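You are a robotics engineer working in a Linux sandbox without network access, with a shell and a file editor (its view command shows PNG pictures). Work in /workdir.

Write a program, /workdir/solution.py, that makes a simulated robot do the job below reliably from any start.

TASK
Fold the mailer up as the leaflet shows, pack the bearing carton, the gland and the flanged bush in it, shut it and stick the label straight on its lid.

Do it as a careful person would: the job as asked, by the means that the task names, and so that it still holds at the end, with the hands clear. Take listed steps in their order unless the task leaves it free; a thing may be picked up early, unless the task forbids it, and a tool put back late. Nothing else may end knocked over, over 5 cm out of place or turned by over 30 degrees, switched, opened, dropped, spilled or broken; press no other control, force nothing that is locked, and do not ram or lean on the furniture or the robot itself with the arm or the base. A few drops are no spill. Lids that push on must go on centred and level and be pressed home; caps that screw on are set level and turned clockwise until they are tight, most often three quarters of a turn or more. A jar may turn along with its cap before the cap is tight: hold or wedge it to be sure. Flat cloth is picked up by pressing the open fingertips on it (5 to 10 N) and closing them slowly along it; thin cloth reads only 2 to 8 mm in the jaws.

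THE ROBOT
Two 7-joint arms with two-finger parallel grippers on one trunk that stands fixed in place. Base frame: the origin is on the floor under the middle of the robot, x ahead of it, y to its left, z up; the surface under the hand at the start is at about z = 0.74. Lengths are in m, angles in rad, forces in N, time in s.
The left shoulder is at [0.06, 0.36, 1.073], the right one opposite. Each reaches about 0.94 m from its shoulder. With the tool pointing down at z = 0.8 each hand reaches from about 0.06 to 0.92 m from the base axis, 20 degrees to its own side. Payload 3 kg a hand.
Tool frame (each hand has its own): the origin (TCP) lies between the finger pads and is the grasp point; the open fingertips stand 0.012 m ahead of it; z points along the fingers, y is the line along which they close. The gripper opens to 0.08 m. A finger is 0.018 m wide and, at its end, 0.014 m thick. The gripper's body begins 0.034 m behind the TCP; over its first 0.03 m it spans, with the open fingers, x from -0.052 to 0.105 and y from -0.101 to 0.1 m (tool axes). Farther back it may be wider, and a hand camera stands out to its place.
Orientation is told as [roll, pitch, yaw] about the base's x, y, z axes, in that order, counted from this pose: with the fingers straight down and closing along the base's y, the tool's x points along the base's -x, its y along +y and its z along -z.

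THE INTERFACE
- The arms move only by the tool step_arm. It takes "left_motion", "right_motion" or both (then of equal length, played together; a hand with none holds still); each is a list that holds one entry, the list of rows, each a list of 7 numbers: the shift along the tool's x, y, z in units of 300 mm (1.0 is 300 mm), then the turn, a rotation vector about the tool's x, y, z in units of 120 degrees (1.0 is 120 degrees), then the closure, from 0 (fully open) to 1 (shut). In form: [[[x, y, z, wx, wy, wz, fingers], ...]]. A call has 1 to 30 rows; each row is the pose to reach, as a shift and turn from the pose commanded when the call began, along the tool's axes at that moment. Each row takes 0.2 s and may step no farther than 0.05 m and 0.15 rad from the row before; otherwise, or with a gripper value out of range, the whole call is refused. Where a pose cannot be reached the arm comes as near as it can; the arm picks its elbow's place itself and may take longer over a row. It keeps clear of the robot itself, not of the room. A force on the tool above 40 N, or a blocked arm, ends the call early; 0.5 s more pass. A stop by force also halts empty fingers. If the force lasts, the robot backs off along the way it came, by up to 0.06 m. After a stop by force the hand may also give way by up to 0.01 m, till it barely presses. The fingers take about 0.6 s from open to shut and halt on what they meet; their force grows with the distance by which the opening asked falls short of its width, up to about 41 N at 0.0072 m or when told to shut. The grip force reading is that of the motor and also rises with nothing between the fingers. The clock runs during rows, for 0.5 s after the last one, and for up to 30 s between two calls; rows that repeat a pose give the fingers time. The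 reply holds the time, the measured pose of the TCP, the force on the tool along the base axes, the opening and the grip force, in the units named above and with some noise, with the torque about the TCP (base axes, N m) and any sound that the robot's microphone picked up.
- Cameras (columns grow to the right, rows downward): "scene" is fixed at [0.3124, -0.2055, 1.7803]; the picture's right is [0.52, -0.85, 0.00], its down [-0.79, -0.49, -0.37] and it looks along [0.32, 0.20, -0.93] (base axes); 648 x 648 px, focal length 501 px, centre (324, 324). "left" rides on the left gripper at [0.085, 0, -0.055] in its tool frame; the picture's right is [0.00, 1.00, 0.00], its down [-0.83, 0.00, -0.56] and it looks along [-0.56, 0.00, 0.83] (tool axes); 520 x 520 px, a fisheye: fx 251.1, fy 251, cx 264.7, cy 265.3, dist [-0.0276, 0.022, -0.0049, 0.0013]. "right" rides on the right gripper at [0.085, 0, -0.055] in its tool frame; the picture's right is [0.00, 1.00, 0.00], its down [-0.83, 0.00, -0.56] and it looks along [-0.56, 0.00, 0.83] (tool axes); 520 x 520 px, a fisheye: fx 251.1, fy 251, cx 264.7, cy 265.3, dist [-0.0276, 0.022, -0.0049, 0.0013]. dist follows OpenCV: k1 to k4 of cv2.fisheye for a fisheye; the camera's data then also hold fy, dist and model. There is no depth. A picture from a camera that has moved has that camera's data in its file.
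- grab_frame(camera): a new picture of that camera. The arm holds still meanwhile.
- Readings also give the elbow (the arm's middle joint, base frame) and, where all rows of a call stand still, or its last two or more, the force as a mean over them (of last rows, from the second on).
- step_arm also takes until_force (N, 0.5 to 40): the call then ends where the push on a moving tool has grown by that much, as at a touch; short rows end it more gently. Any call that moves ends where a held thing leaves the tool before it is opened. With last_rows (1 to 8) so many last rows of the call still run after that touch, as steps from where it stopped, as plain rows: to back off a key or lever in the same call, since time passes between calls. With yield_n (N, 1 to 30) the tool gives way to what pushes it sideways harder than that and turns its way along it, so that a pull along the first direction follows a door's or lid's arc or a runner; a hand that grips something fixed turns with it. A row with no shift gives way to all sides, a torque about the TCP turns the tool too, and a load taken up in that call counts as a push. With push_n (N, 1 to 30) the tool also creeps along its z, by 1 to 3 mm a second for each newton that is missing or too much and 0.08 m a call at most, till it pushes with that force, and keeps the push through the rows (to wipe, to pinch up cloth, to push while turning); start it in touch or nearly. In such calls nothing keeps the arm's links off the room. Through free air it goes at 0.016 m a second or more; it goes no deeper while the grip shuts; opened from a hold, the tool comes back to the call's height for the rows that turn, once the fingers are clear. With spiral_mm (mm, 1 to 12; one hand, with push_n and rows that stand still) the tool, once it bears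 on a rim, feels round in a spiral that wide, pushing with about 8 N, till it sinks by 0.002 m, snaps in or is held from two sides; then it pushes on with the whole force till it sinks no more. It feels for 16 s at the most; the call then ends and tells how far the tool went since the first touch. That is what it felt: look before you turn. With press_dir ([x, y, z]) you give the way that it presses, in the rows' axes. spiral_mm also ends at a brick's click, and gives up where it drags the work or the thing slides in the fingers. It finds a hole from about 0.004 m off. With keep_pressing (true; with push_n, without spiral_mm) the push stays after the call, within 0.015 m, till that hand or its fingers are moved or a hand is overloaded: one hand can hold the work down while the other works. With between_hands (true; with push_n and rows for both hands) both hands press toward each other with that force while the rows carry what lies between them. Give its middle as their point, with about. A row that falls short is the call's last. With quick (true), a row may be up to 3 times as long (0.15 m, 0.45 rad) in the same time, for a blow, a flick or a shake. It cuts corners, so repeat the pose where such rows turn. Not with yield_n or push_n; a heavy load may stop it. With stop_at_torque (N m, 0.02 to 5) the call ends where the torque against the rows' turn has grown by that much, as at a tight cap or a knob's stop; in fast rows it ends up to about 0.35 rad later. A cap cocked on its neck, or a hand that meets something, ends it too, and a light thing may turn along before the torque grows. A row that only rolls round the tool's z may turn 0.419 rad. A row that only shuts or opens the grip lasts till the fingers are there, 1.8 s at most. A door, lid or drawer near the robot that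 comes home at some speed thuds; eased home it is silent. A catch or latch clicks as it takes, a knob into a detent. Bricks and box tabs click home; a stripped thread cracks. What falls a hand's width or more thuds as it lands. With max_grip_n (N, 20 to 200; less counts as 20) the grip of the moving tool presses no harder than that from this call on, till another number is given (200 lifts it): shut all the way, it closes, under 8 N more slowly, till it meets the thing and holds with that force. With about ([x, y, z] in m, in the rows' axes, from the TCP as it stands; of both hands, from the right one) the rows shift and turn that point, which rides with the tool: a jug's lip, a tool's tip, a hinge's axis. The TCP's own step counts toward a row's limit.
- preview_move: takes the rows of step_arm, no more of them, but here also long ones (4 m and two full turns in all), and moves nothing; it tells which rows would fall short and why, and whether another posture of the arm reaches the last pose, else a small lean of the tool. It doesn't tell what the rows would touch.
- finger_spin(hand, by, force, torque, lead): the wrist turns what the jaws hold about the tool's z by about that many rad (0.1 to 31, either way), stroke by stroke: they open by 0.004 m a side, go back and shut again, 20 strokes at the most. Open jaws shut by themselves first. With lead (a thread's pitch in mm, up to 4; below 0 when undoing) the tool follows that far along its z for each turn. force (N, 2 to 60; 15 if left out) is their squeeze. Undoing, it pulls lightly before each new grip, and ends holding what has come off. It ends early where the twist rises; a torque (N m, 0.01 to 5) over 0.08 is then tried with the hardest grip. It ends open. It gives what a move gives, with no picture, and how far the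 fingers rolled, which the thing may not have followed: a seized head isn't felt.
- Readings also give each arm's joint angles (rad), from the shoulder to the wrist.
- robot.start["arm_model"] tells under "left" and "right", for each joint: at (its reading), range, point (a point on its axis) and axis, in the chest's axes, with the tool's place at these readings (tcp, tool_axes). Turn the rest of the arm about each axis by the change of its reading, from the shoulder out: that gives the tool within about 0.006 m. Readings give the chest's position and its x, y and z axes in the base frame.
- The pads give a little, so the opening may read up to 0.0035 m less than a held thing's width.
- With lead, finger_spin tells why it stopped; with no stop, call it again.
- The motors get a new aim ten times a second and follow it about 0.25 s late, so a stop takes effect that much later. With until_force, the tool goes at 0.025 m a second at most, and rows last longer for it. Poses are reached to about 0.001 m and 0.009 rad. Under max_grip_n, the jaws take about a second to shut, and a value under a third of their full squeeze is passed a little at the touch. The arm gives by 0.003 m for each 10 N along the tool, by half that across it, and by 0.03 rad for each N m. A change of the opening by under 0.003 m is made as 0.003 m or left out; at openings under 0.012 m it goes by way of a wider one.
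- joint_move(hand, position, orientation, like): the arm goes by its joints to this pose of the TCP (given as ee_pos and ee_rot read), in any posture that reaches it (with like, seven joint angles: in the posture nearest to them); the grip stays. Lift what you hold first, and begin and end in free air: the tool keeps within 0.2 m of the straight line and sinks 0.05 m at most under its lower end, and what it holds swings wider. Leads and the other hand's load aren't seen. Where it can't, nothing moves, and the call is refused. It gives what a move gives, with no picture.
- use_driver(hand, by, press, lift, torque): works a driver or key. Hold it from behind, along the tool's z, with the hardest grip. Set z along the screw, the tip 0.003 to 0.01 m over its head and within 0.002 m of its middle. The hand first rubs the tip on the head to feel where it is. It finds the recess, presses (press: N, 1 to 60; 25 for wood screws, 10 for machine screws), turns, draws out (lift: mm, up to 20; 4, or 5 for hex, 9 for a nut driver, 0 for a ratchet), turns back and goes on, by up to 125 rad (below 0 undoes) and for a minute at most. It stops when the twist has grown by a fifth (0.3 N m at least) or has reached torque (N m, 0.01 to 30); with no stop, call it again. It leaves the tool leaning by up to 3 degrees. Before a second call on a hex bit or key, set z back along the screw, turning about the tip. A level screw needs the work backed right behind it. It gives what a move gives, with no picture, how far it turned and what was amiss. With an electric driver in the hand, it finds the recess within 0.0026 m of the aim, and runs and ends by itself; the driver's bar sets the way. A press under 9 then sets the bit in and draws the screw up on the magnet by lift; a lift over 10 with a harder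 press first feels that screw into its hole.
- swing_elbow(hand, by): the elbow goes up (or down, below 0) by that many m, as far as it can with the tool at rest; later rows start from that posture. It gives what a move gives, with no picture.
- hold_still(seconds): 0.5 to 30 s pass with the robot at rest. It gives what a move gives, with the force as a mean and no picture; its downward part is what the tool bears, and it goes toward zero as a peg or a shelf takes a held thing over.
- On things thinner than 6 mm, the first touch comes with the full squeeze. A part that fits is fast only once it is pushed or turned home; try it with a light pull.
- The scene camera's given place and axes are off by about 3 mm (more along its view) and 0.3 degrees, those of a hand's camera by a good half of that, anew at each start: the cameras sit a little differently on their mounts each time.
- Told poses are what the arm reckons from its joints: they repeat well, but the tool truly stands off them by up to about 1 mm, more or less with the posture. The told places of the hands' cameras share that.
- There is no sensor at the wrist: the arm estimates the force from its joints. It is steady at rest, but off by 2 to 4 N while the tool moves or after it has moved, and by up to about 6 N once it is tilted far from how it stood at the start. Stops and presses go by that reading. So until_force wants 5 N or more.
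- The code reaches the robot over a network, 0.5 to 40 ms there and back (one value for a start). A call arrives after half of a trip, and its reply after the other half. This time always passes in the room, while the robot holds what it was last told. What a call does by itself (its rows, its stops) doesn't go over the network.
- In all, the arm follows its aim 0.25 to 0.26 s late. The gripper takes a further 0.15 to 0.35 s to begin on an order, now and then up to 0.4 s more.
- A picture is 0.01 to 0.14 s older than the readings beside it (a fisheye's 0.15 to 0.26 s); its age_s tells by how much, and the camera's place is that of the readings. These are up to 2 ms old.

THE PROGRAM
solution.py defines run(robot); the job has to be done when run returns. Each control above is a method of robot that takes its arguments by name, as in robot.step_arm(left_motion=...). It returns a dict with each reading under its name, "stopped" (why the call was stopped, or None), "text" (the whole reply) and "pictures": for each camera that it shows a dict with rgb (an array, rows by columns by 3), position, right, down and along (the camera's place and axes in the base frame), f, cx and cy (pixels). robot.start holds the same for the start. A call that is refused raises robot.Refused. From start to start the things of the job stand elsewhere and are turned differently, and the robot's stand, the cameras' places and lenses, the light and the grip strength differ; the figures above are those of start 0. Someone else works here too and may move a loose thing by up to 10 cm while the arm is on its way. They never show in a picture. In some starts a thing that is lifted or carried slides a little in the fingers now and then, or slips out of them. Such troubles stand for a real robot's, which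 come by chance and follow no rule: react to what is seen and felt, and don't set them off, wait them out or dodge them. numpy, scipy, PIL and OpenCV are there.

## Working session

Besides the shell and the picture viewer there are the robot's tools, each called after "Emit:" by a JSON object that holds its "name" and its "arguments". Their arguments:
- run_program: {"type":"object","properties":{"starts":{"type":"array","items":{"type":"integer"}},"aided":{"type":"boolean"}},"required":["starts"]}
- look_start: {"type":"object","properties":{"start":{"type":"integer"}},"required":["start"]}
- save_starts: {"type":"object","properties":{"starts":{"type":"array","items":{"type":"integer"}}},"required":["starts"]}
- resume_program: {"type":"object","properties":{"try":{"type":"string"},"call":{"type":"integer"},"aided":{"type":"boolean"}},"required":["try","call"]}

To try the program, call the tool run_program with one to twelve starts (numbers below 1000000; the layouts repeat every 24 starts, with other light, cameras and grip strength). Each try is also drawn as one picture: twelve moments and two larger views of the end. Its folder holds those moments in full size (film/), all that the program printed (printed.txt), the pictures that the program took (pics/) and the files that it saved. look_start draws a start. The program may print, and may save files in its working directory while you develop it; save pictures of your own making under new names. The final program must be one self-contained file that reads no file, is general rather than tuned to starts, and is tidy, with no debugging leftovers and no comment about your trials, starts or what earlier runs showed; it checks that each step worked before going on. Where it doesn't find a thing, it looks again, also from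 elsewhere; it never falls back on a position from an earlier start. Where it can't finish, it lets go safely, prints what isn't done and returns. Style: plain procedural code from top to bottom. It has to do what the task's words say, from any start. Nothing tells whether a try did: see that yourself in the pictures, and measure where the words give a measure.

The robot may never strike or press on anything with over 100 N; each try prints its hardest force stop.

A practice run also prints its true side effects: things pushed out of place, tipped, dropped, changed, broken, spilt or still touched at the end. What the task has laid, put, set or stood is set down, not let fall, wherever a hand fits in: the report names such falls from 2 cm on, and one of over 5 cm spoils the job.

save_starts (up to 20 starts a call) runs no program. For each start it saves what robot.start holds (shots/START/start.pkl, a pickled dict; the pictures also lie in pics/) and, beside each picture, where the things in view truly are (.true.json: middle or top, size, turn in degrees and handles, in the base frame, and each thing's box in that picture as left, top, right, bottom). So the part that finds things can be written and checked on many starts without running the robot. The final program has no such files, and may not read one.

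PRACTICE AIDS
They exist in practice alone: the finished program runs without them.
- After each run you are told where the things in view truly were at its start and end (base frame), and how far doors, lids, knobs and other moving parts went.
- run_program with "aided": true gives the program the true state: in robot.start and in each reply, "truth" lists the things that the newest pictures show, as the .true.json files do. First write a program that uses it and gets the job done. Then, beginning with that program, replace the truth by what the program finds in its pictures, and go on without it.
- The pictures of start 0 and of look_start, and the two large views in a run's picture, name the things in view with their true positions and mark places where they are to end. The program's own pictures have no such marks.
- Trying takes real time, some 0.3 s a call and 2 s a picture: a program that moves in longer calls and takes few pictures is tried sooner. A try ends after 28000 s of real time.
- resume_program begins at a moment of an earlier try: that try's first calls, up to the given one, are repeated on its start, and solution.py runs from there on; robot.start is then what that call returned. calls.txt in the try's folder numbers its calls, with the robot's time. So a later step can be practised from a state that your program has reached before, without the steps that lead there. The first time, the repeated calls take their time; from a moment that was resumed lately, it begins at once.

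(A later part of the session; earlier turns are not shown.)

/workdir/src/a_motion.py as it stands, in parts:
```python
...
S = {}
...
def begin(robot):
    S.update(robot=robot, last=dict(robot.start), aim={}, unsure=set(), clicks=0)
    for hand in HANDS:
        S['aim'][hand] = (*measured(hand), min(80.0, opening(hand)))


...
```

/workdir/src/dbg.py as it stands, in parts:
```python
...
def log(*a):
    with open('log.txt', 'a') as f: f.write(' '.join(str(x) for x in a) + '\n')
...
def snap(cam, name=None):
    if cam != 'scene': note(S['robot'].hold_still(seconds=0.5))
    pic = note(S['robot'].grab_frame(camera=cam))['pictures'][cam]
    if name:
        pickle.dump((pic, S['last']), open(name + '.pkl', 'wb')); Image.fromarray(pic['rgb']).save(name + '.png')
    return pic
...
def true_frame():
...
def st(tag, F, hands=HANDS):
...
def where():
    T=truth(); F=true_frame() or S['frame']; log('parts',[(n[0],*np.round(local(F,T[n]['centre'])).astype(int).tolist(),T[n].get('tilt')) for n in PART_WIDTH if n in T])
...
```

```bash
cd /workdir && mkdir -p bak/c18 && cp solution.py bak/c18/solution_v2.py && cp src/*.py bak/c18/ && tail -25 runs/160_start249/calls.txt | cut -c1-220; cat src/d_lid.py
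```

```text
334 577.9 s step_arm
335 579.7 s step_arm
336 581.4 s step_arm
337 582.6 s step_arm
338 585.7 s step_arm
339 586.7 s step_arm
340 588.8 s step_arm
341 590.1 s step_arm
342 591.9 s step_arm
343 593.4 s step_arm
344 595.0 s step_arm
345 598.5 s step_arm
346 601.4 s step_arm
347 603.0 s step_arm
348 604.5 s step_arm
349 606.1 s step_arm
350 607.6 s step_arm
351 609.7 s step_arm
352 611.7 s step_arm
353 614.0 s step_arm
354 615.8 s step_arm
355 619.2 s step_arm
356 622.3 s step_arm
357 625.0 s step_arm
358 627.1 s step_arm


# ---------------------------------------------------------------- packing

PACKING = {'gland': (-49, -22, 12, 15), 'flanged bush': (49, -22, 12, 15), 'bearing carton': (0, -2, 0, 24)}


def packing_pose(frame, name, above=0.0, gap=0.0):
    x, y, lean, z = PACKING[name]
    return tip_pose(frame, (x, y, z + above), -90, 180 if x > 0 else 0, lean, gap=gap)


def slide_box(goal, hand):
    travel(hand, look_pose(S['frame'], hand), 280)
    take_front_wall(hand, 50, 88.5)
    move(hand, *[pinch_pose(frame, hand, 88.5, 50.5) for frame in frames_between(S['frame'], near(goal, S['frame']))], step=12, swing=3); st('box slid', goal)
    S['frame'] = goal
    leave_front_wall(hand)


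def settle_box(goal):
    """The right hand looks for the open box, and slides it to the goal if it stands elsewhere."""
    if apart(look('right', shift=(60, 0, 0)), goal) > 15:
        attempt(slide_box, goal, 'right')
        look('right', shift=(60, 0, 0))


def roomy_frame(name):
    """Where the box was folded, or farther right if the left hand and its wrist need the room to take a part."""
    for shift in (0, 0.04, 0.08, 0.12, 0.16):
        frame = (S['work'][0], S['work'][1] - shift, S['work'][2])
        x, y, _ = local(frame, (*S['parts'][name][:2], TABLE))
        if x < -228 and np.hypot(x + 135, y - WALL_HINGE) > 112:
            break
    return frame


def fetch_part(name):
    for _ in range(6):
        goal = roomy_frame(name)
        travel('left', part_pose(S['parts'][name], 270, choose_grasp(name), 80), 280)
        settle_box(goal)
        if pick_part(name):
            settle_box(goal)
            return
    raise Trouble('the %s could not be taken' % name)


def put_in(name):
    """Brings a part round the lid's wing and sets it down in the box. Tells whether it stayed in the fingers till there."""
    fetch_part(name)
    for height in (60, 270, 270):
        frame = S['frame']
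        beside = [(*tip_pose(frame, point, -90)[:2], None) for point in ((-265, 20, 90), (-175, -12, 90))]
        if local(frame, S['aim']['left'][0])[1] > 0 or height > 60:
            move('left', *route('left', beside[0], height), beside[1])
        travel('left', packing_pose(frame, name, 70), 100)
        if not has_moved('right'):
            break
    if holds_part(name):
        play({'left': [packing_pose(frame, name, 12)]}, step=16)
        play({'left': [packing_pose(frame, name)]}, step=3); st('down', frame)
    held = holds_part(name)
    let_go('left', opening('left') + 7)
    move('left', packing_pose(frame, name, 72, None), *beside[::-1])
    if not held:
        travel('left', tip_pose(frame, (-20, 10, 240), -90, gap=80), 260)
        see_part(name, take_pictures('left'))
    return held


def in_box(name):
    x, y, _ = local(S['frame'], (*S['parts'][name][:2], TABLE))
    return abs(x) < 82 and abs(y) < 50


def pack():
    reset_posture('left')
    for name in PACKING:
        check(any(put_in(name) or in_box(name) for _ in range(4)), 'the %s did not get into the box' % name); where()
        del S['parts'][name]


# ---------------------------------------------------------------- the lid

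LID_HINGE = np.array([0.0, 59.0, 66.6])
LID_LENGTH, WING_HINGE = 114.6, 87.0


def wing_pose(frame, hand, x, y, gap, z=128):
    """A hand that comes from its own side, with the fingers closing across the upright lid."""
    return tip_pose(frame, (SIDE[hand] * (x + 3.5), y, z), outward(hand), outward(hand), 66, gap=gap)


def fold_wing(frame, hand):
    """The front finger sweeps the wing round, and the fingers then squeeze it flat on the lid."""
    def sweep(angle, z=128):
        return wing_pose(frame, hand, WING_HINGE + 44 * cos(angle) + MID * sin(angle),
                         LID_HINGE[1] - 44 * sin(angle) + MID * cos(angle) + THICK_FINGER + 20, 40, z)
    travel(hand, wing_pose(frame, hand, 175, 110, 40), 190)
    move(hand, sweep(-20), step=25); st('behind', frame)
    move(hand, *[sweep(angle) for angle in (0, 15, 30, 45, 60, 75, 90)], step=12); st('90', frame)
    move(hand, wing_pose(frame, hand, 62, 49, 40), step=8); st('in', frame)
    move(hand, *[wing_pose(frame, hand, 62, 58 - gap * 9 / 40, gap) for gap in (32, 24, 16, 8, 0, 0)], max_grip_n=200); st('squeezed', frame)
    check(4 < opening(hand) < 9, 'the %s wing is not folded' % hand)


def leave_wing(frame, hand):
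    move(hand, *[wing_pose(frame, hand, 62, 58 - gap * 9 / 40, gap) for gap in (12, 12, 24, 40, 40)]); st('opened', frame)
    move(hand, wing_pose(frame, hand, 130, 49, 40), step=14); st('rest', frame)


def lid_point(lid, tuck, radius):
    """A point (Y, z) on the outside of the lid or its tuck, that far from the crease between them (below 0: on the lid)."""
    angle = lid + (tuck if radius > 0 else 0)
    return LID_HINGE[1:] + LID_LENGTH * np.array([-sin(lid), cos(lid)]) + [MID * cos(angle) - radius * sin(angle), MID * sin(angle) + radius * cos(angle)]


def tuck_pose(frame, hand, point, lean, gap, back):
    return tip_pose(frame, (0, *point), outward(hand), -90, lean, back, gap)


def straddling(frame, hand, lid):
    """The fingertips on both faces of the lid's front corner."""
    front, rear = lid_point(lid, 110, 42), lid_point(lid, 110, -46)
    return tuck_pose(frame, hand, (front + rear) / 2, np.degrees(np.arctan2(*(rear - front)[::-1])), np.linalg.norm(rear - front), 0)


def fold_tuck(frame, hand):
    """The front finger sweeps the tuck over, and the rear one then closes on the lid behind it."""
    def sweep(angle, gap=76):
        back = np.interp(angle, (35, 70), (THICK_FINGER, 0)) + gap / 2
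        return tuck_pose(frame, hand, lid_point(0, angle, np.interp(angle, (35, 70), (48, 42))), np.interp(angle, (-25, 35), (-8, -32)), gap, -back)
    travel(hand, sweep(-25), 275); st('behind', frame)
    move(hand, *[sweep(angle) for angle in (0, 15, 35, 55, 70)], step=10); st('70', frame)
    move(hand, *[sweep(angle) for angle in (85, 100, 110)], step=8); st('110', frame)
    move(hand, sweep(110, 66), *[straddling(frame, hand, 0)] * 3, step=6); st('straddled', frame)


def shut_lid(frame, hand):
    """The fingers swing the lid down with its tuck bent in, till the tuck is behind the front wall, and one presses it home."""
    def pressing(lid, lean, gap=80):
        return tuck_pose(frame, hand, lid_point(lid, 0, -46), lean, gap, gap / 2)
    for lids in ((8, 16, 24, 32), (38, 44, 50), (55, 60, 64)):
        move(hand, *[straddling(frame, hand, lid) for lid in lids], step=9, swing=4); st('lid %d' % lids[-1], frame)
    move(hand, pressing(68, 20, 53), pressing(72, 10, 53), step=4, swing=4); st('open', frame)
    move(hand, *[pressing(lid, 0) for lid in (78, 82, 86, 90)], step=5, swing=4); st('lid 90', frame)
    move(hand, raised(pressing(90, 0), -3), step=1); st('pressed', frame)
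    move(hand, raised(pressing(90, 0), 80), step=10); st('off', frame)


def shut():
    """Folds the wings and the tuck, each while the other hand holds the box, and shuts the lid."""
    for _ in range(3):
        travel('left', rest_pose('left'), 280)
        settle_box(S['work'])
        for hand in HANDS:
            reset_posture(hand, HOLDING)
        travel('left', pinch_pose(S['frame'], 'left', 90, 90, 30), 100)
        if not has_moved('right'):
            break
    take_front_wall('left', 50, 88.5)
    frame = S['frame']
    fold_wing(frame, 'right')
    leave_front_wall('left')
    fold_wing(frame, 'left')
    leave_wing(frame, 'left')
    fold_tuck(frame, 'left')
    leave_wing(frame, 'right')
    shut_lid(frame, 'left')
    travel_both({hand: look_pose(frame, hand) for hand in HANDS}, 200)
    see_mailer(HANDS, *[{'lid': lid, 'tuck': 90, 'left wing': 95, 'right wing': 95} for lid in (90, 70, 50)]); where()
    check(angle_of('lid') > 84, 'the lid did not stay shut')
```

View /workdir/runs/160_start249/film.png

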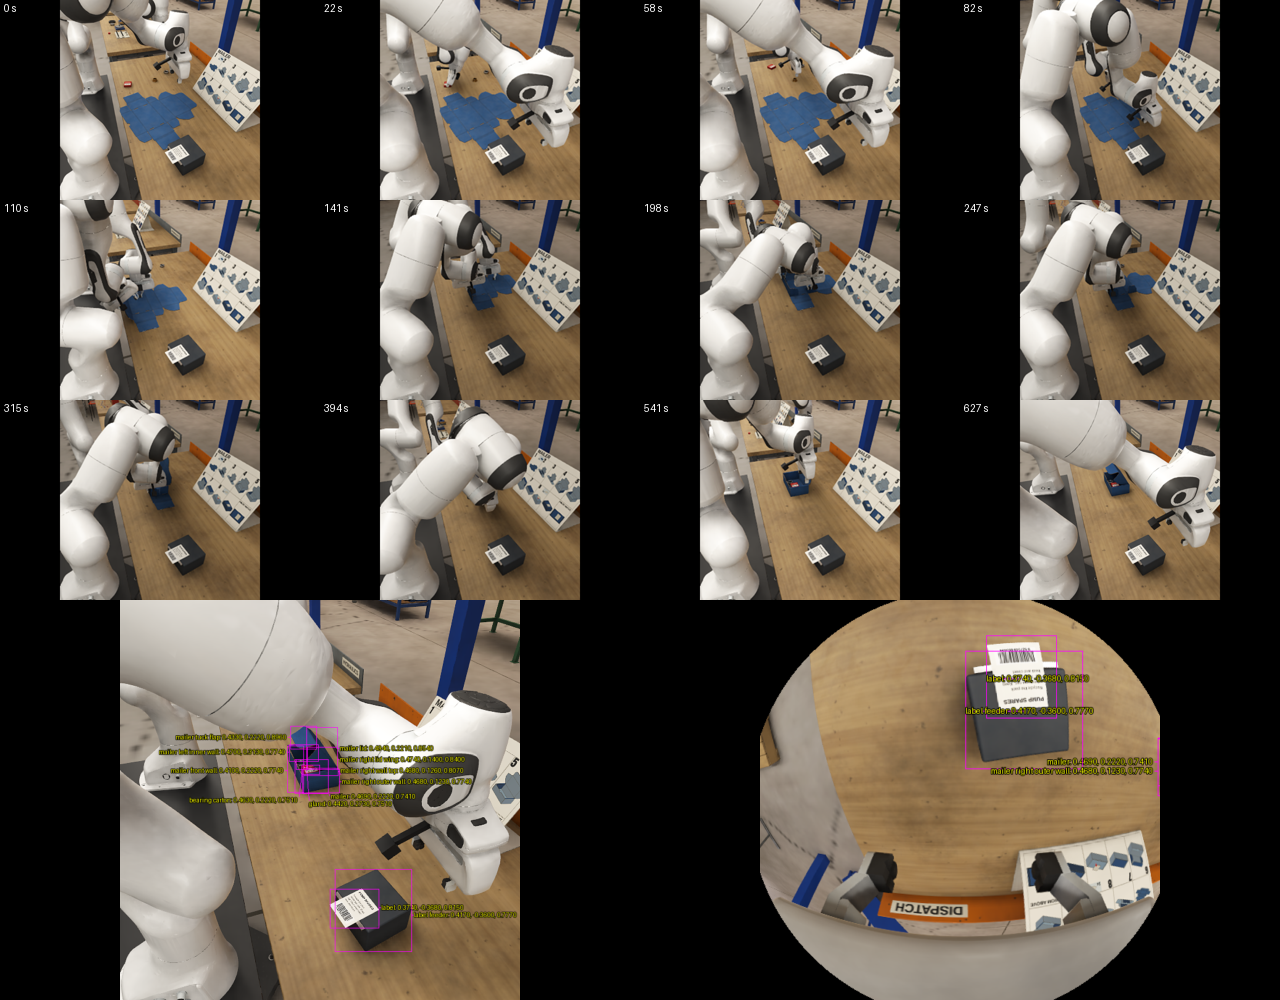

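```bash
cd /workdir && ls runs/160_start249 runs/160_start249/film; ls runs/160_start249/pics | tail -12; cat runs/160_start249/printed.txt; sed -n 300,334p runs/160_start249/calls.txt | cut -c1-200; grep -n -i stop runs/160_start249/calls.txt | head; cat src/dbg.py; cat src/t3.py; cat dev/b.sh
```

```text
runs/160_start249:
calls.txt
film
film.png
pics
printed.txt
solution.py

runs/160_start249/film:
00_0s.png
01_22s.png
02_58s.png
03_82s.png
04_110s.png
05_141s.png
06_198s.png
07_247s.png
08_315s.png
09_394s.png
10_541s.png
11_627s.png
333_right.json
333_right.png
336_left.json
336_left.png
343_right.json
343_right.png
347_right.json
347_right.png
355_right.json
355_right.png
371_right.json
371_right.png
Stopped, as a move was stopped: stopped in row 5 (left hand): the force on the tool passed its limit at 42 N (the readings are from after the stop); the commanded pose is now the measured one. Not done: shutting the lid, sticking the label on.
300 525.5 s step_arm
301 526.5 s hold_still
302 526.6 s grab_frame
303 528.1 s step_arm
304 530.2 s step_arm
305 531.9 s step_arm
306 534.2 s step_arm
307 536.5 s step_arm
308 538.1 s step_arm
309 539.1 s hold_still
310 539.2 s grab_frame
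311 541.5 s step_arm
312 543.6 s joint_move
313 544.4 s step_arm
314 546.5 s step_arm
315 547.3 s step_arm
316 549.6 s step_arm
317 551.5 s step_arm
318 552.4 s joint_move
319 553.1 s step_arm
320 555.5 s step_arm
321 557.7 s step_arm
322 558.5 s step_arm
323 561.8 s step_arm
324 562.9 s hold_still
325 562.9 s grab_frame
326 564.6 s step_arm
327 565.7 s step_arm
328 566.9 s step_arm
329 568.4 s step_arm
330 569.4 s step_arm
331 573.5 s step_arm
332 574.4 s step_arm
333 576.6 s step_arm
334 577.9 s step_arm
import pickle
SHOW=('none',)
from PIL import Image
def log(*a):
    with open('log.txt', 'a') as f: f.write(' '.join(str(x) for x in a) + '\n')
def report(stop, reply, options):
    if 'until_force' not in options or 'limit' in stop or 'reach' in stop:
        log('STOP', stop[:90], [l[40:200] for l in reply['text'].split('\n') if 'out of reach' in l], [reply[h+'_joint angles'] for h in HANDS])
def snap(cam, name=None):
    if cam != 'scene': note(S['robot'].hold_still(seconds=0.5))
    pic = note(S['robot'].grab_frame(camera=cam))['pictures'][cam]
    if name:
        pickle.dump((pic, S['last']), open(name + '.pkl', 'wb')); Image.fromarray(pic['rgb']).save(name + '.png')
    return pic
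def truth(): return {t['name']: t for t in S['last'].get('truth', [])}
def tangles(): return {n[7:]: t['now'] for n, t in truth().items() if 'now' in t}
PAN = {'front wall': (None, (0, -59), (-1, 0), (0, -91.3)), 'back wall': (None, (0, 59), (1, 0), (0, 91.6)),
       'lid': ('back wall', (0, 124.1), (1, 0), (0, 181.4)), 'tuck flap': ('lid', (0, 238.7), (1, 0), (0, 267.7))}
for s_, n_ in ((1, 'right'), (-1, 'left')):
    PAN[n_ + ' outer wall'] = (None, (s_ * 98.3, 0), (0, -s_), (s_ * 131, 0))
    PAN[n_ + ' wall top'] = (n_ + ' outer wall', (s_ * 163.3, 0), (0, -s_), (s_ * 166.8, 0))
    PAN[n_ + ' inner wall'] = (n_ + ' wall top', (s_ * 170, 0), (0, -s_), (s_ * 202.2, 0))
    PAN[n_ + ' front ear'] = ('front wall', (s_ * 94.9, -92.2), (0, -s_), (s_ * 121.3, -90.1))
    PAN[n_ + ' back ear'] = ('back wall', (s_ * 94.9, 92.3), (0, -s_), (s_ * 121.3, 90.2))
    PAN[n_ + ' lid wing'] = ('lid', (s_ * 86.9, 179.9), (0, -s_), (s_ * 111, 182.1))
def fkp(name, A, pt):
    pt = np.array(pt, float)
    while name:
        par, pv, ax, _ = PAN[name]; pv = np.array([*pv, 1.5])
        pt = pv + turn([*ax, 0.0], A[name]) @ (pt - pv); name = par
    return pt
def true_frame():
    Tt = truth(); A = tangles(); a = []; b = []
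    if 'mailer' in Tt: a.append([0, 0, 1.5]); b.append(Tt['mailer']['centre'])
    for n in A:
        for key, pt, nm in (('pivot', PAN[n][1], PAN[n][0]), ('centre', PAN[n][3], n)):
            try: a.append(fkp(nm, A, [*pt, 1.5])); b.append(Tt['mailer ' + n][key])
            except KeyError: pass
    if not a: return None
    a = np.array(a)[:, :2] / 1000; b = np.array(b)[:, :2]; am = a.mean(0); bm = b.mean(0); a -= am; b = b - bm
    y = np.degrees(np.arctan2((a[:, 0] * b[:, 1] - a[:, 1] * b[:, 0]).sum(), (a * b).sum())) if np.abs(a).max() > 0.04 else Tt['mailer']['yaw']
    return (*(bm - turn(UP, y)[:2, :2] @ am), y)
def short(n): return {'lid': 'lid', 'tuck flap': 'tuck'}.get(n) or ''.join(w[0] for w in n.split())
def st(tag, F, hands=HANDS):
    out = [tag, 't%.1f' % S['last']['time']]
    for h in hands:
        out.append('%s(%.1f %.1f %.1f) F(%.0f %.0f %.0f) g%.1f' % (h[0].upper(), *local(F, measured(h)[0]), *(force(h) @ turn(UP, F[2])), opening(h)))
    G = true_frame()
    if G: out.append('M(%.1f %.1f %.1f)' % (*local(F, [*G[:2], 0])[:2], wrap(G[2] - F[2])))
    m = truth().get('mailer')
    if m and m['tilt']: out.append('tilt%d' % m['tilt'])
    out.append(' '.join('%s=%.0f' % (short(n), a) for n, a in sorted(tangles().items()) if abs(a) >= 1.5 and (short(n) in SHOW or not SHOW)))
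    out += [l[:50] for l in S['last']['text'].split('\n') if 'click' in l or 'thud' in l or 'crack' in l]
    log(*out); remember()
KEEP=('aim','mount','angles','folds','parts','frame','edge','label','work','todo')
def remember():
    with open('aims.pkl', 'ab') as f: pickle.dump((S['last']['time'], np.r_[measured('left')[0], measured('right')[0]], {k:S[k] for k in KEEP if k in S}), f)
def recall(slack=0.35):
    import glob,os
    now = np.r_[measured('left')[0], measured('right')[0]]
    for path in sorted(glob.glob('/workdir/runs/*/aims.pkl'))[::-1]:
        f = open(path, 'rb'); best=None
        while True:
            try: t, p, aim = pickle.load(f)
            except EOFError: break
            if abs(t - S['last']['time']) < 0.35 and np.abs(p - now).max() < 0.001: best=aim
        if best:
            S.update(best); S.setdefault("folds",dict(S["angles"])); S['room']=np.load(os.path.dirname(path)+'/room.npy').astype(np.float32); np.save('room.npy',S['room'].astype(np.float16)); return
    log('NO AIM FOUND')
def stage(steps):
    S['todo']=len(steps); np.save('room.npy',S['room'].astype(np.float16)); st('== STAGE done, %d left'%len(steps),S['frame'],[])
    if len(steps)<=STOP_AT: del steps[:]
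STOP_AT=0; FIRST=None
def resumed(steps):
    if S['last']['time'] < 1: return steps
    recall(); steps=steps[len(steps)-S['todo']:]
    if FIRST: steps[0]=('first',FIRST)
    return steps
def failed(e):
    log('TROUBLE', e); st('trouble',S.get('frame',BASE)); snap('scene', 'trouble')
COUNT=[0]
def keep(pictures,tag,extra=None):
    remember(); COUNT[0]+=1; raw=[{k:v for k,v in p.items() if k in ('rgb','position','right','down','along','f','fy','cx','cy','dist','hand','age_s')} for p in pictures]
    pickle.dump((raw,S['last'],{k:S[k] for k in KEEP if k in S},extra),open('v%02d_%s.pkl'%(COUNT[0],tag),'wb')); return 'v%02d'%COUNT[0]
def mine(n): return n.replace(' flap','').replace('lid wing','wing')
def true_angles():
    A={mine(n):a for n,a in tangles().items()}; return A
def vet(pictures,frame,fitted,options,misfits):
    guess=options[int(np.argmin(misfits))]; n=keep(pictures,'mailer',options); G=true_frame(); m='fit '+'/'.join('%.0f'%(1000*v) for v in misfits)
    if not G: log(n,'t%.1f'%S['last']['time'],m,np.round(frame,4),' '.join('%s=%.0f'%(short(k),a) for k,a in fitted.items() if abs(a-guess[k])>3)); return
    A=true_angles(); e=[*local(G,[*frame[:2],0])[:2],wrap(frame[2]-G[2])]
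    log(n,''.join(p['hand'][0] for p in pictures),'t%.1f'%S['last']['time'],m,'err(%.1f %.1f %.1f)'%tuple(e),'moved %.1f'%apart(G,S.get('frame',G)),' '.join('%s=%.0f/%s'%(short(k),a,'%.0f'%A[k] if k in A else '?') for k,a in fitted.items() if (k in A and abs(A[k]-a)>4) or abs(a-guess[k])>4), 'VISION OFF' if max(abs(e[0]),abs(e[1]),3*abs(e[2]))>3 else '')
def vet_part(pictures,name,score,frame):
    n=keep(pictures,'part',name); t=truth().get(name); k=PART_CORNERS[name]
    log(n,name,'%.2f'%score,np.round(frame,3),t and 'err(%.1f %.1f %.0f) tilt %d'%(*(np.array(frame[:2])-t['centre'][:2])*1000,wrap(frame[2]-t['yaw']-90,360/k) if k else 0,t['tilt']))
def vet_label(pictures,score,frame):
    n=keep(pictures,'label'); t=truth().get('label')
    log(n,'label %.2f'%score,np.round(frame,3),t and 'err(%.1f %.1f %.1f)'%(*local((*t['centre'][:2],t['yaw']),[*frame[:2],0])[:2],wrap(frame[2]-t['yaw'])))
def where():
    T=truth(); F=true_frame() or S['frame']; log('parts',[(n[0],*np.round(local(F,T[n]['centre'])).astype(int).tolist(),T[n].get('tilt')) for n in PART_WIDTH if n in T])
def lab(tag,F):
    snap('right','label_'+tag); t=truth().get('label'); G=true_frame() or F
    log('label',tag,'t%.1f'%S['last']['time'],'g%.1f'%opening('right'),t and (np.round(local(G,t['centre']),1).tolist(),round(float(wrap(t['yaw']-G[2])),1),t['tilt'],t['foot_top_z']),tangles().get('lid')); remember()
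def hz():
    t=truth().get('mailer front wall')
    return t and round((t['handles'][0][2] if 'handles' in t else t['centre'][2])*1000-741.5,1)
def see():
    snap('scene'); snap('left'); snap('right'); return true_frame()
def tab(n='left'):
    A=tangles(); 
    try:
        b,t,i=A[n+' outer wall'],A[n+' wall top'],A[n+' inner wall']; a=b+t+i
        return ' [%.1f %.1f %.1f tabX %.1f z %.1f]'%(b,t,i,98.3+65*cos(b)+6.7*cos(b+t)+66*cos(a),1.5+65*sin(b)+6.7*sin(b+t)+66*sin(a))
    except KeyError: return ''
def tilt_of(F,h):
    R=turn(UP,F[2]).T@measured(h)[1]
    return -np.degrees(np.arctan2(R[1,2],-R[2,2]))
def walls(F):
    A=tangles(); T=truth(); bw=A.get('back wall')
    if bw is None:
        for n in ('left','right'):
            e=T.get('mailer %s back ear'%n)
            if e: a=np.array(e['axis'])*np.sign(e['axis'][2])@turn(UP,F[2]); bw=np.degrees(np.arctan2(a[2],a[1]))
    return ' fw %.1f bw %.1f'%(A.get('front wall',0),bw or 0)
def lb(tag,F=None): pass
def force(hand): return np.array(S['last'][hand + '_wrist_force'])
def borrow(run, todo, **extra):
    f=open('/workdir/runs/%s/aims.pkl'%run,'rb'); best=None
    while best is None or best.get('todo')!=todo: best=pickle.load(f)[2]
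    aim=S['aim']; S.update(best); S['aim']=aim; S['unsure']=set(HANDS); S['mount']={h:np.zeros(6) for h in HANDS}
    S['room']=np.load('/workdir/runs/%s/room.npy'%run).astype(np.float32); np.save('room.npy',S['room'].astype(np.float16)); S.update(extra)
def run(robot):
    begin(robot); survey(); travel('right', rest_pose('right'), 200)
    for name,spot in (('flanged bush',(0.89,0.30)),('bearing carton',(0.87,0.45))):
        g=pick_part(name) or pick_part(name); log(g, free_room(np.array(spot)))
        travel('left', part_pose((0.83,spot[1]), GRASP_HEIGHT + 0.5, (180,0), 0), 42); let_go('left',60)
        move('left', part_pose((0.83,spot[1]), GRASP_HEIGHT, (180,-18), 60)); grip('left',0,3)
        move('left', part_pose(spot, GRASP_HEIGHT+0.5, (180,-18), 0),step=8); let_go('left',80); move('left', raised(S['aim']['left'], 60))
        see_part(name); travel('left', part_pose(S['parts'][name], 270, choose_grasp(name), 80), 280); log(choose_grasp(name))
        for _ in range(2):
            if S['parts'][name][0]>0.8: park_part(name,(0.72,spot[1]+0.05*(spot[1]>0.4)))
        where()
#!/bin/bash
cd /workdir; dev/mk.sh src/a_motion.py src/a_see.py src/b_carry.py src/c_fold.py src/d_lid.py src/e_label.py src/dbg.py "$@"
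```

```bash
cd /workdir && cat src/e_label.py; sed -n 1,400p src/a_motion.py | sed -n 30,400p
```

```text
# ---------------------------------------------------------------- the label

LABEL_LENGTH, LABEL_FLAP = 80.0, 26.7
LID_TOP, LID_MIDDLE = 68.3, 1.7
LABEL_DEPTH = 20.0              # mm of the label in the fingers
LIFTED, TIPPED = 52.0, 114.0    # slopes of the label's near third while the fingers close, and when a fingertip presses the rest down
PAD_SLOPE = 68.0                # steeper than the lifted label, so that its glue stays off the pad


def label_roll(label):
    """The sideways lean that keeps the right hand from leaning toward its own shoulder."""
    return np.copysign(20.0, wrap(label[2] + 92 - from_shoulder('right', label)[1]))


def label_pose(frame, roll, edge, slope, gap=0.0, depth=LABEL_DEPTH):
    """The label's near edge (Y, z) lies on the front finger's pad, which has that slope, `depth` mm from its tip."""
    lean = turn(UP, frame[2]) @ turn((1, 0, 0), 90 - slope) @ turn((0, 1, 0), roll)
    return place(frame, (0, *edge)) + lean @ (0, gap / 2, TIP - depth) / 1000, lean @ turn(UP, 180) @ DOWN_POSE, gap


def label_edge(far_edge, top, *slopes):
    """Where the label's near edge is when its thirds slope up by these angles from its far edge."""
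    return np.array([far_edge - LABEL_FLAP * cos(np.array(slopes)).sum(), top + LABEL_FLAP * sin(np.array(slopes)).sum()])


def take_label(label, hand):
    """The front finger lifts the label's overhanging third. The fingers close round it, slide down it, pinch it and peel the rest off."""
    roll = label_roll(label)

    def lifting(slope, gap=76, depth=15, clear=0):
        return label_pose(label, roll, label_edge(LABEL_LENGTH / 2 - clear, FEEDER_TOP, slope, 0, 0), PAD_SLOPE, gap, depth)

    def peeling(*slopes, gap=0, clear=0):
        return (*label_pose(label, roll, label_edge(LABEL_LENGTH / 2 - clear, FEEDER_TOP, *slopes), slopes[0])[:2], gap)
    travel(hand, raised(lifting(0, clear=14), 30), 170)
    move(hand, lifting(0, depth=24, clear=10), lifting(0, depth=24, clear=3), step=8)
    move(hand, lifting(0), lifting(20), step=4)
    move(hand, lifting(40, depth=13), lifting(LIFTED, depth=12), step=4); lb('lifted', label)
    move(hand, *[lifting(LIFTED, gap, 12) for gap in range(72, 15, -4)], max_grip_n=20); lb('near', label)
    move(hand, raised(peeling(82, 0, 0, gap=16), 3), peeling(82, 0, 0, gap=16), step=2, swing=4); lb('nearer', label)
    grip(hand, 0, 3); lb('pinched', label)
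    move(hand, *[peeling(82, *slopes, clear=8) for slopes in ((30, 0), (55, 25), (82, 82))], step=8)
    move(hand, raised(S['aim'][hand], 30))


def lay_label(roll):
    """Lays the label down from its far edge. The rear fingertip presses it on while the front finger leaves its glue."""
    def laying(*slopes, gap=0):
        return label_pose(S['frame'], roll, label_edge(LID_MIDDLE + LABEL_LENGTH / 2, LID_TOP, *slopes), slopes[0], gap)

    def pressing(gap):
        position, rotation, _ = laying(TIPPED, 0, 0)
        return 2 * position - laying(TIPPED, 0, 0, gap=gap)[0] - 0.0055 * UP, rotation, gap
    for _ in range(3):
        travel('right', raised(laying(72, 72, 72), 30), 185)
        if not has_moved('right'):
            break
    move('right', raised(laying(72, 72, 72), 10), step=10)
    move('right', *[laying(*slopes) for slopes in ((72, 72, 72), (72, 60, 45), (72, 45, 20), (76, 28, 0), (TIPPED, 10, 0))], step=6, swing=5); lb('a_down')
    move('right', pressing(0), pressing(0), step=1.5); lb('b_press')
    move('right', *[pressing(gap) for gap in range(4, 45, 4)]); lb('c_open')
    move('right', raised(pressing(44), 50), step=12); lb('d_off')


def press_label(frame):
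    travel('right', tip_pose(frame, (0, 0, LID_TOP + 25), -90), 110)
    for gap, y in product((0, 26), (0, 27, -27)):
        down = [tip_pose(frame, (0, LID_MIDDLE + y, LID_TOP + z), -90, gap=gap) for z in (4, 1, -1, -3, -5, -7, -7, 4)]
        move('right', *down, step=12)


def draw_label_back(label, home):
    """Two fingertips draw a label that has slid on its feeder back to where it overhung."""
    def on(frame, z):
        return tip_pose(frame, (0, 20, FEEDER_TOP + z), -90, gap=24)
    travel('right', on(label, 25), 170)
    move('right', on(label, 3), step=10)
    move('right', on(label, -1.5), on(home, -1.5), step=2, swing=2)
    move('right', on(home, 25), step=8)


def fetch_label():
    """Peels the label off its feeder with the right hand. Returns where it lay."""
    for _ in range(4):
        home = S['label']
        travel('right', tip_pose((max(0.4, home[0] + 0.03), home[1], 0), (0, 0, FEEDER_TOP + 110), 180, gap=80), 200)
        home = see_label(take_pictures('right'), home, 0.03)
        attempt(take_label, home, 'right')
        pictures = take_pictures('right'); keep(pictures, 'taken')
        score, label = find_label(pictures, home, 0.06, feeder=False); log('left on feeder %.2f' % score, np.round(local(home, (*label[:2], TABLE)), 1)); lab('taken', home)
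        if score < 0.6 and S['aim']['right'][2] == 0:
            return home
        if score > 0.6 and apart(label, home) > 5:
            draw_label_back(label, home)
    raise Trouble('the label did not come off its feeder')


def stick_label():
    travel('left', rest_pose('left'), 250)
    lay_label(label_roll(fetch_label())); lab('laid', S['frame'])
    for _ in range(3):
        press_label(S['frame'])
        travel('right', tip_pose(S['frame'], (0, 50, 190), -90, gap=80), 200)
        if not has_moved('right'):
            break
    middle = (*place(S['frame'], (0, LID_MIDDLE, 0))[:2], S['frame'][2])
    pictures = take_pictures('right'); keep(pictures, 'onlid')
    score, label = fit_label(pictures, middle, LID_TOP, (14, 10, 7, 5, 3, 2)); log('on lid %.2f' % score, np.round(local(middle, (*label[:2], TABLE)), 1), round(label[2] - middle[2], 1)); lab('pressed', S['frame'])
    check(score > 0.8 and abs(label[2] - middle[2]) < 8, 'the label does not lie straight on the lid')


# ---------------------------------------------------------------- the job

def stand_clear():
    """Sets down a part that is still held, lets go, and takes the hands away."""
    for hand in HANDS:
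        position, rotation = measured(hand)
        if S['aim'][hand][2] == 0 and opening(hand) > 20:
            adopt(hand)
            play({hand: [(np.array([*position[:2], TABLE + (GRASP_HEIGHT + TIP) / 1000]), rotation, 0)]}, step=5, until_force=8)
        if position[2] < TABLE + 0.19:
            back_off(hand)
    play({hand: route(hand, rest_pose(hand), 270) for hand in HANDS})


def run(robot):
    begin(robot)
    steps = [('finding the things', survey), ('raising the front wall', bring_to_work), ('folding the mailer up', erect),
             ('packing the parts', pack), ('shutting the lid', shut), ('sticking the label on', stick_label)]; steps = resumed(steps)
    try:
        while steps:
            steps[0][1]()
            del steps[0]; stage(steps)
        print('The mailer is folded, packed, shut and labelled.')
    except (Trouble, robot.Refused) as trouble:
        print('Stopped, as %s. Not done: %s.' % (trouble, ', '.join(name for name, _ in steps))); failed(trouble)
    stand_clear()


def check(condition, trouble):
    if not condition:
        raise Trouble(trouble)


# ---------------------------------------------------------------- geometry

def sin(a):
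    return np.sin(np.radians(a))


def cos(a):
    return np.cos(np.radians(a))


def wrap(a, period=360.0):
    return (a + period / 2) % period - period / 2


def turn(axis, degrees):
    return Rot.from_rotvec(np.asarray(axis, float) * np.radians(degrees)).as_matrix()


def heading(a):
    return np.array([cos(a), sin(a), 0.0])


def place(frame, point):
    """Base position of a point (mm) of a frame (x, y, yaw) that lies on the table."""
    return np.array([frame[0], frame[1], TABLE]) + np.asarray(point, float) @ turn(UP, frame[2]).T / 1000


def local(frame, position):
    return (np.asarray(position, float) - [frame[0], frame[1], TABLE]) @ turn(UP, frame[2]) * 1000


def tip_pose(frame, point, camera, out=0.0, lean=0.0, back=0.0, gap=0.0, depth=0.0):
    """A waypoint with the fingertips at a point of the frame, or `depth` mm beyond it.

    The hand's camera is on the side of the heading `camera`. The hand leans toward the heading `out`,
    and its axis lies `back` mm that way from the point.
    """
    way = heading(frame[2] + out)
    tilt = turn(np.cross(UP, way), lean)
    rotation = tilt @ turn(UP, frame[2] + camera + 180) @ DOWN_POSE
    return place(frame, point) + tilt @ (UP * (TIP - depth) + way * back) / 1000, rotation, gap


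# ---------------------------------------------------------------- moving

def note(reply):
    S['clicks'] += sum(line.count('click') for line in reply['text'].split('\n') if line.startswith('heard'))
    S['last'] = {**S['last'], **{k: v for k, v in reply.items() if k != 'pictures'}}
    return reply


def measured(hand):
    last = S['last']
    return np.array(last[hand + '_ee_pos']), Rot.from_euler('xyz', last[hand + '_ee_rot']).as_matrix() @ DOWN_POSE


def opening(hand):
    return S['last'][hand + '_finger_gap'] * 1000


def adopt(hand):
    S['aim'][hand] = (*measured(hand), S['aim'][hand][2])
    S['unsure'].add(hand)


def begin(robot):
    S.update(robot=robot, last=dict(robot.start), aim={}, unsure=set(), clicks=0)
    for hand in HANDS:
        S['aim'][hand] = (*measured(hand), min(80.0, opening(hand)))


def rows_of(paths, step, swing):
    """Cuts the hands' waypoints (position, rotation, gap; None keeps a part) into rows of equal number."""
    now = {hand: S['aim'][hand] for hand in paths}
    rows = {hand: [] for hand in paths}
    for waypoints in zip(*paths.values()):
        goal = {hand: tuple(old if new is None else new for old, new in zip(now[hand], waypoint))
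                for hand, waypoint in zip(paths, waypoints)}
        spin = {hand: Rot.from_matrix(now[hand][1].T @ goal[hand][1]).as_rotvec() for hand in paths}
        count = max(max(np.linalg.norm(goal[hand][0] - now[hand][0]) * 1000 / step,
                        np.degrees(np.linalg.norm(spin[hand])) / swing) for hand in paths)
        count = max(1, int(np.ceil(count - 1e-6)))
        for hand in paths:
            (p0, r0, g0), (p1, _, g1) = now[hand], goal[hand]
            for t in np.arange(1, count + 1) / count:
                rows[hand].append((p0 + t * (p1 - p0), r0 @ Rot.from_rotvec(spin[hand] * t).as_matrix(), g0 + t * (g1 - g0)))
        now = goal
    return rows


def encode(origin, rows):
    p0, r0 = origin[:2]
    return [[[*map(float, r0.T @ (p - p0) / 0.3), *map(float, Rot.from_matrix(r0.T @ r).as_rotvec() / np.radians(120)),
              float(np.clip(1 - gap / 80, 0, 1))] for p, r, gap in rows]]


def holds_card(hand):
    return S['aim'][hand][2] == 0 and 1.5 < opening(hand) < 6


def play(paths, step=45.0, swing=8.0, again=2, **options):
    """Moves the hands through their waypoints, at most `step` mm and `swing` degrees a row. Returns why it stopped, or None.

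    It carries on where the fingers have only come off something, or a hand that pinches the card felt a jolt.
    """
    rows = rows_of(paths, step, swing)
    resting = {hand: [S['aim'][hand]] for hand in HANDS if hand not in paths}
    done, total = 0, len(rows[next(iter(paths))])
    while done < total:
        end = done + 1
        while end < min(total, done + 30) and all(
                np.abs(np.array(encode(S['aim'][hand], rows[hand][end:end + 1]))[0, 0, :6]).max() < 0.98 for hand in paths):
            end += 1
        motions = {hand + '_motion': encode(S['aim'][hand], rows[hand][done:end]) for hand in paths}
        reply = note(S['robot'].step_arm(**motions, **options))
        for hand in paths:
            S['aim'][hand] = rows[hand][end - 1]
        stop = reply['stopped'] or ('out of reach' if 'out of reach' in reply['text'] else None)
        if stop:
            report(stop, reply, options)
            for hand in HANDS if reply['stopped'] else paths:
                adopt(hand)
            where = re.search(r'row (\d+) \((left|right)', stop)
            if not (again and where and ('left the tool' in stop or 'its limit' in stop and 1.5 < opening(where[2]) < 9)):
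                return stop
            if resting and 'its limit' in stop:
                play(resting, 3, 2, 0)
            return play({hand: rows[hand][done + int(where[1]) - 1:] for hand in paths}, step, swing, again - 1, **options)
        done = end
    return None


def move_both(paths, **options):
    stop = play(paths, **options)
    if stop:
        raise Trouble('a move was stopped: %s' % stop)


def move(hand, *waypoints, **options):
    move_both({hand: waypoints}, **options)


def grip(hand, gap, rows=2, **options):
    move(hand, *[(None, None, gap)] * rows, **options)


def let_go(hand, gap):
    grip(hand, gap, 4)


def yaw_of(hand, position, rotation):
    """The hand's yaw (degrees), counted within what its last joint allows at that position."""
    tilt = np.cross(-rotation[:, 2], UP)
    size = np.linalg.norm(tilt)
    upright = turn(tilt / size, np.degrees(np.arctan2(size, -rotation[2, 2]))) @ rotation if size > 1e-6 else rotation
    middle = yaw_middle(hand, position)
    return middle + wrap(np.degrees(np.arctan2(-upright[1, 0], -upright[0, 0])) - middle)


def from_shoulder(hand, position):
    """Level distance (m) and heading of a position from the hand's shoulder."""
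    dx, dy = position[0] - 0.06, position[1] + 0.36 * SIDE[hand]
    return np.hypot(dx, dy), np.degrees(np.arctan2(dy, dx))


def yaw_middle(hand, position):
    return from_shoulder(hand, position)[1] + 45 * SIDE[hand]


def route(hand, goal, height):
    """Waypoints to a goal through free air: up to a height (mm, of the TCP), across, and down."""
    p0, r0, g0 = S['aim'][hand]
    p1, r1, g1 = goal
    z = TABLE + height / 1000
    y0, y1 = yaw_of(hand, p0, r0), yaw_of(hand, p1, r1)
    lean0, lean1 = (Rot.from_matrix(r @ (turn(UP, y) @ DOWN_POSE).T).as_rotvec() for r, y in ((r0, y0), (r1, y1)))
    a, b = (np.array([p[0], p[1], max(p[2], z)]) for p in (p0, p1))
    nearest = min(0.34, from_shoulder(hand, a)[0], from_shoulder(hand, b)[0])
    across = []
    for t in (1 / 3, 2 / 3, 1):
        reach, azimuth = from_shoulder(hand, a + t * (b - a))
        across.append((a + t * (b - a) + heading(azimuth) * max(0, nearest - reach),
                       Rot.from_rotvec(lean0 + t * (lean1 - lean0)).as_matrix() @ turn(UP, y0 + t * (y1 - y0)) @ DOWN_POSE, g1))
    return [(a, r0, g0)] + across + [goal]


def go_by_joints(hand, goal, posture=WORKING):
    """Goes to a pose high over the table in a posture that keeps the elbow and the wrist away from the other arm.

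    Where the joints find no way to that pose, it goes by one nearby.
    """
    for shift in ((0, 0, 0), (0.04, 0, 0.02), (0, 0, 0.06), (0, 0.06, 0.02), (0, -0.06, 0.02), (-0.07, 0, 0.05)):
        try:
            note(S['robot'].joint_move(hand=hand, position=(goal[0] + shift).tolist(), like=posture[hand],
                                       orientation=Rot.from_matrix(goal[1] @ DOWN_POSE).as_euler('xyz').tolist()))
            break
        except S['robot'].Refused as refusal:
            print('Trying another way, as %s.' % refusal)
    adopt(hand)
    move(hand, goal)


def travel_both(goals, height=130):
    """Goes to poses in free air. After a stop, that is where the hand's aim is read anew."""
    stop = play({hand: route(hand, goal, height) for hand, goal in goals.items()})
    check(stop in (None, 'out of reach'), 'a move was stopped: %s' % stop)
    for hand, goal in goals.items():
        if stop and play({hand: route(hand, goal, height)}):
            play({hand: [raised(S['aim'][hand], 100)]}); log('POSTURE', hand)
            go_by_joints(hand, raised(goal, max(0, 280 - 1000 * (goal[0][2] - TABLE))))
            move(hand, goal)
    for hand in S['unsure'] & set(goals):
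        adopt(hand)
        move(hand, goals[hand])
        S['unsure'].discard(hand)


def travel(hand, goal, height=130):
    travel_both({hand: goal}, height)


def raised(waypoint, mm):
    return waypoint[0] + UP * mm / 1000, waypoint[1], waypoint[2]


def back_off(hand):
    """Opens the fingers a little, and draws the hand back along them and up."""
    adopt(hand)
    position, rotation, _ = S['aim'][hand]
    clear = position - 0.04 * rotation[:, 2]
    play({hand: [(None, None, min(80, opening(hand) + 14))] * 4 + [(clear, None, None), (clear + 0.06 * UP, None, None)]}, step=15)
```

```bash
cd /workdir && cat > src/t4.py <<'EOF'
SHOW=()
def run(robot):
    begin(robot); log(robot.start['text'][:1200])
    for c in ('scene','left','right'): snap(c,'x_'+c)
    F=true_frame(); S['frame']=F; log(F); st('now',F); where()
EOF
dev/b.sh src/t4.py; cat dev/log.sh dev/l1.sh
```

```text
#!/bin/bash
cd /workdir; date; for d in $(ls -d runs/* | tail -${1:-1}); do echo $d; python3 - $d ${2:-210} <<'PY'
import sys,re,os
d=sys.argv[1]; w=int(sys.argv[2])
calls=[(float(l.split()[1]),int(l.split()[0])) for l in open(d+'/calls.txt') if l[:1].isdigit() and 'grab' not in l]
if os.path.exists(d+'/log.txt'):
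  for l in open(d+'/log.txt'):
    m=re.search(r' t(\d+\.?\d*) ',l)
    if m and calls:
        t=float(m[1]); c=min(calls,key=lambda c:(abs(c[0]-t),-c[1]))[1]; l=l.replace(m[0],' #%d '%c)
    print(l.rstrip()[:w])
PY
done
#!/bin/bash
cd /workdir; python3 - runs/$1 ${2:-170} <<'PY'
import sys,re,os
d=sys.argv[1]; w=int(sys.argv[2])
calls=[(float(l.split()[1]),int(l.split()[0])) for l in open(d+'/calls.txt') if l[:1].isdigit() and 'grab' not in l]
for l in open(d+'/log.txt'):
    m=re.search(r' t(\d+\.?\d*) ',l)
    if m and calls:
        t=float(m[1]); c=min(calls,key=lambda c:(abs(c[0]-t),-c[1]))[1]; l=l.replace(m[0],' #%d '%c)
    print(l.rstrip()[:w])
PY
```

Emit:
{"name": "resume_program", "arguments": {"try": "160_start249", "call": 353, "aided": true}}

```text
start 249: the program ran to its end; ended at 617 s after 5 calls; force stops 0; side effects: sp box lid is still touched; sp box flap is still touched; picture: runs/161_start249/film.png
truly, at the start (base frame, m): mailer middle [0.34, -0.046, 0.741], turned -76.0 degrees; bearing carton middle [0.287, 0.299, 0.748], turned -15.0 degrees; mailer inside top [0.344, -0.045, 0.743], turned -76.0 degrees; gland middle [0.597, 0.372, 0.748], turned -167.0 degrees; flanged bush middle [0.483, 0.295, 0.749], turned 106.0 degrees; label middle [0.374, -0.368, 0.815], turned -79.0 degrees; mailer back wall middle [0.429, -0.023, 0.741], turned to -0.0 degrees (shut 90.0, open 0.0); mailer right back ear middle [0.457, -0.141, 0.741], turned to 0.0 degrees (shut 90.0, open 0.0); mailer right lid wing middle [0.544, -0.109, 0.741], turned to 0.0 degrees (shut 90.0, open 0.0); mailer lid middle [0.516, -0.001, 0.741], turned to -0.0 degrees (shut 90.0, open 0.0); mailer right outer wall middle [0.372, -0.173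, 0.741], turned to -0.0 degrees (shut 90.0, open 0.0); mailer tuck flap middle [0.6, 0.02, 0.741], turned to -0.0 degrees (shut 90.0, open 0.0); mailer right wall top middle [0.381, -0.208, 0.741], turned to 0.0 degrees (shut 90.0, open 0.0); mailer left lid wing middle [0.489, 0.107, 0.741], turned to 0.0 degrees (shut 90.0, open 0.0); mailer left back ear middle [0.398, 0.094, 0.741], turned to 0.0 degrees (shut 90.0, open 0.0); mailer right inner wall middle [0.39, -0.242, 0.741], turned to 0.0 degrees (shut 90.0, open 0.0)
truly, at the end (base frame, m): mailer middle [0.465, 0.222, 0.741], turned -91.0 degrees; bearing carton middle [0.46, 0.222, 0.751], turned -2.0 degrees; label middle [0.374, -0.368, 0.815], turned -79.0 degrees; mailer tuck flap middle [0.416, 0.222, 0.835], turned to 106.1 degrees (shut 90.0, open 0.0); mailer lid middle [0.473, 0.221, 0.835], turned to 59.1 degrees (shut 90.0, open 0.0); mailer front wall middle [0.406, 0.223, 0.774], turned to 90.3 degrees (shut 90.0, open 0.0); mailer right lid wing middle [0.459, 0.14, 0.815], turned to 103.3 degrees (shut 90.0, open 0.0); mailer right wall top middle [0.463, 0.126, 0.807], turned to 89.2 degrees (shut 90.0, open 0.0); mailer left lid wing middle [0.462, 0.308, 0.814], turned to 91.3 degrees (shut 90.0, open 0.0); mailer left wall top middle [0.467, 0.317, 0.807], turned to 90.2 degrees (shut 90.0, open 0.0); mailer back wall middle [0.523, 0.221, 0.774], turned to 91.2 degrees (shut 90.0, open 0.0); mailer right outer wall middle [0.463, 0.123, 0.774], turned to 89.6 degrees (shut 90.0, open 0.0); mailer left front ear middle [0.434, 0.317, 0.773], turned to 89.5 degrees (shut 90.0, open 0.0); mailer left inner wall middle [0.467, 0.313, 0.774], turned to 89.1 degrees (shut 90.0, open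 0.0); mailer left outer wall middle [0.467, 0.32, 0.774], turned to 89.6 degrees (shut 90.0, open 0.0); leaflet middle [0.807, -0.084, 0.873], turned -85.0 degrees
truly, parts that move: mailer back wall turns from 90 (shut) to 0 (open) degrees: -0 at the start, -0 to 91.2 on the way, 91.2 at the end; mailer right back ear turns from 90 (shut) to 0 (open) degrees: 0 at the start, 0 to 172 on the way, 89.5 at the end; mailer right lid wing turns from 90 (shut) to 0 (open) degrees: 0 at the start, 0 to 172 on the way, 103.3 at the end; mailer lid turns from 90 (shut) to 0 (open) degrees: -0 at the start, -2.4 to 59.1 on the way, 59.1 at the end; mailer right outer wall turns from 90 (shut) to 0 (open) degrees: -0 at the start, -0 to 90.4 on the way, 89.6 at the end; mailer tuck flap turns from 90 (shut) to 0 (open) degrees: -0 at the start, -1.3 to 108.4 on the way, 106.1 at the end; mailer right wall top turns from 90 (shut) to 0 (open) degrees: 0 at the start, 0 to 98.9 on the way, 89.2 at the end; mailer left lid wing turns from 90 (shut) to 0 (open) degrees: 0 at the start, 0 to 172 on the way, 91.3 at the end
```

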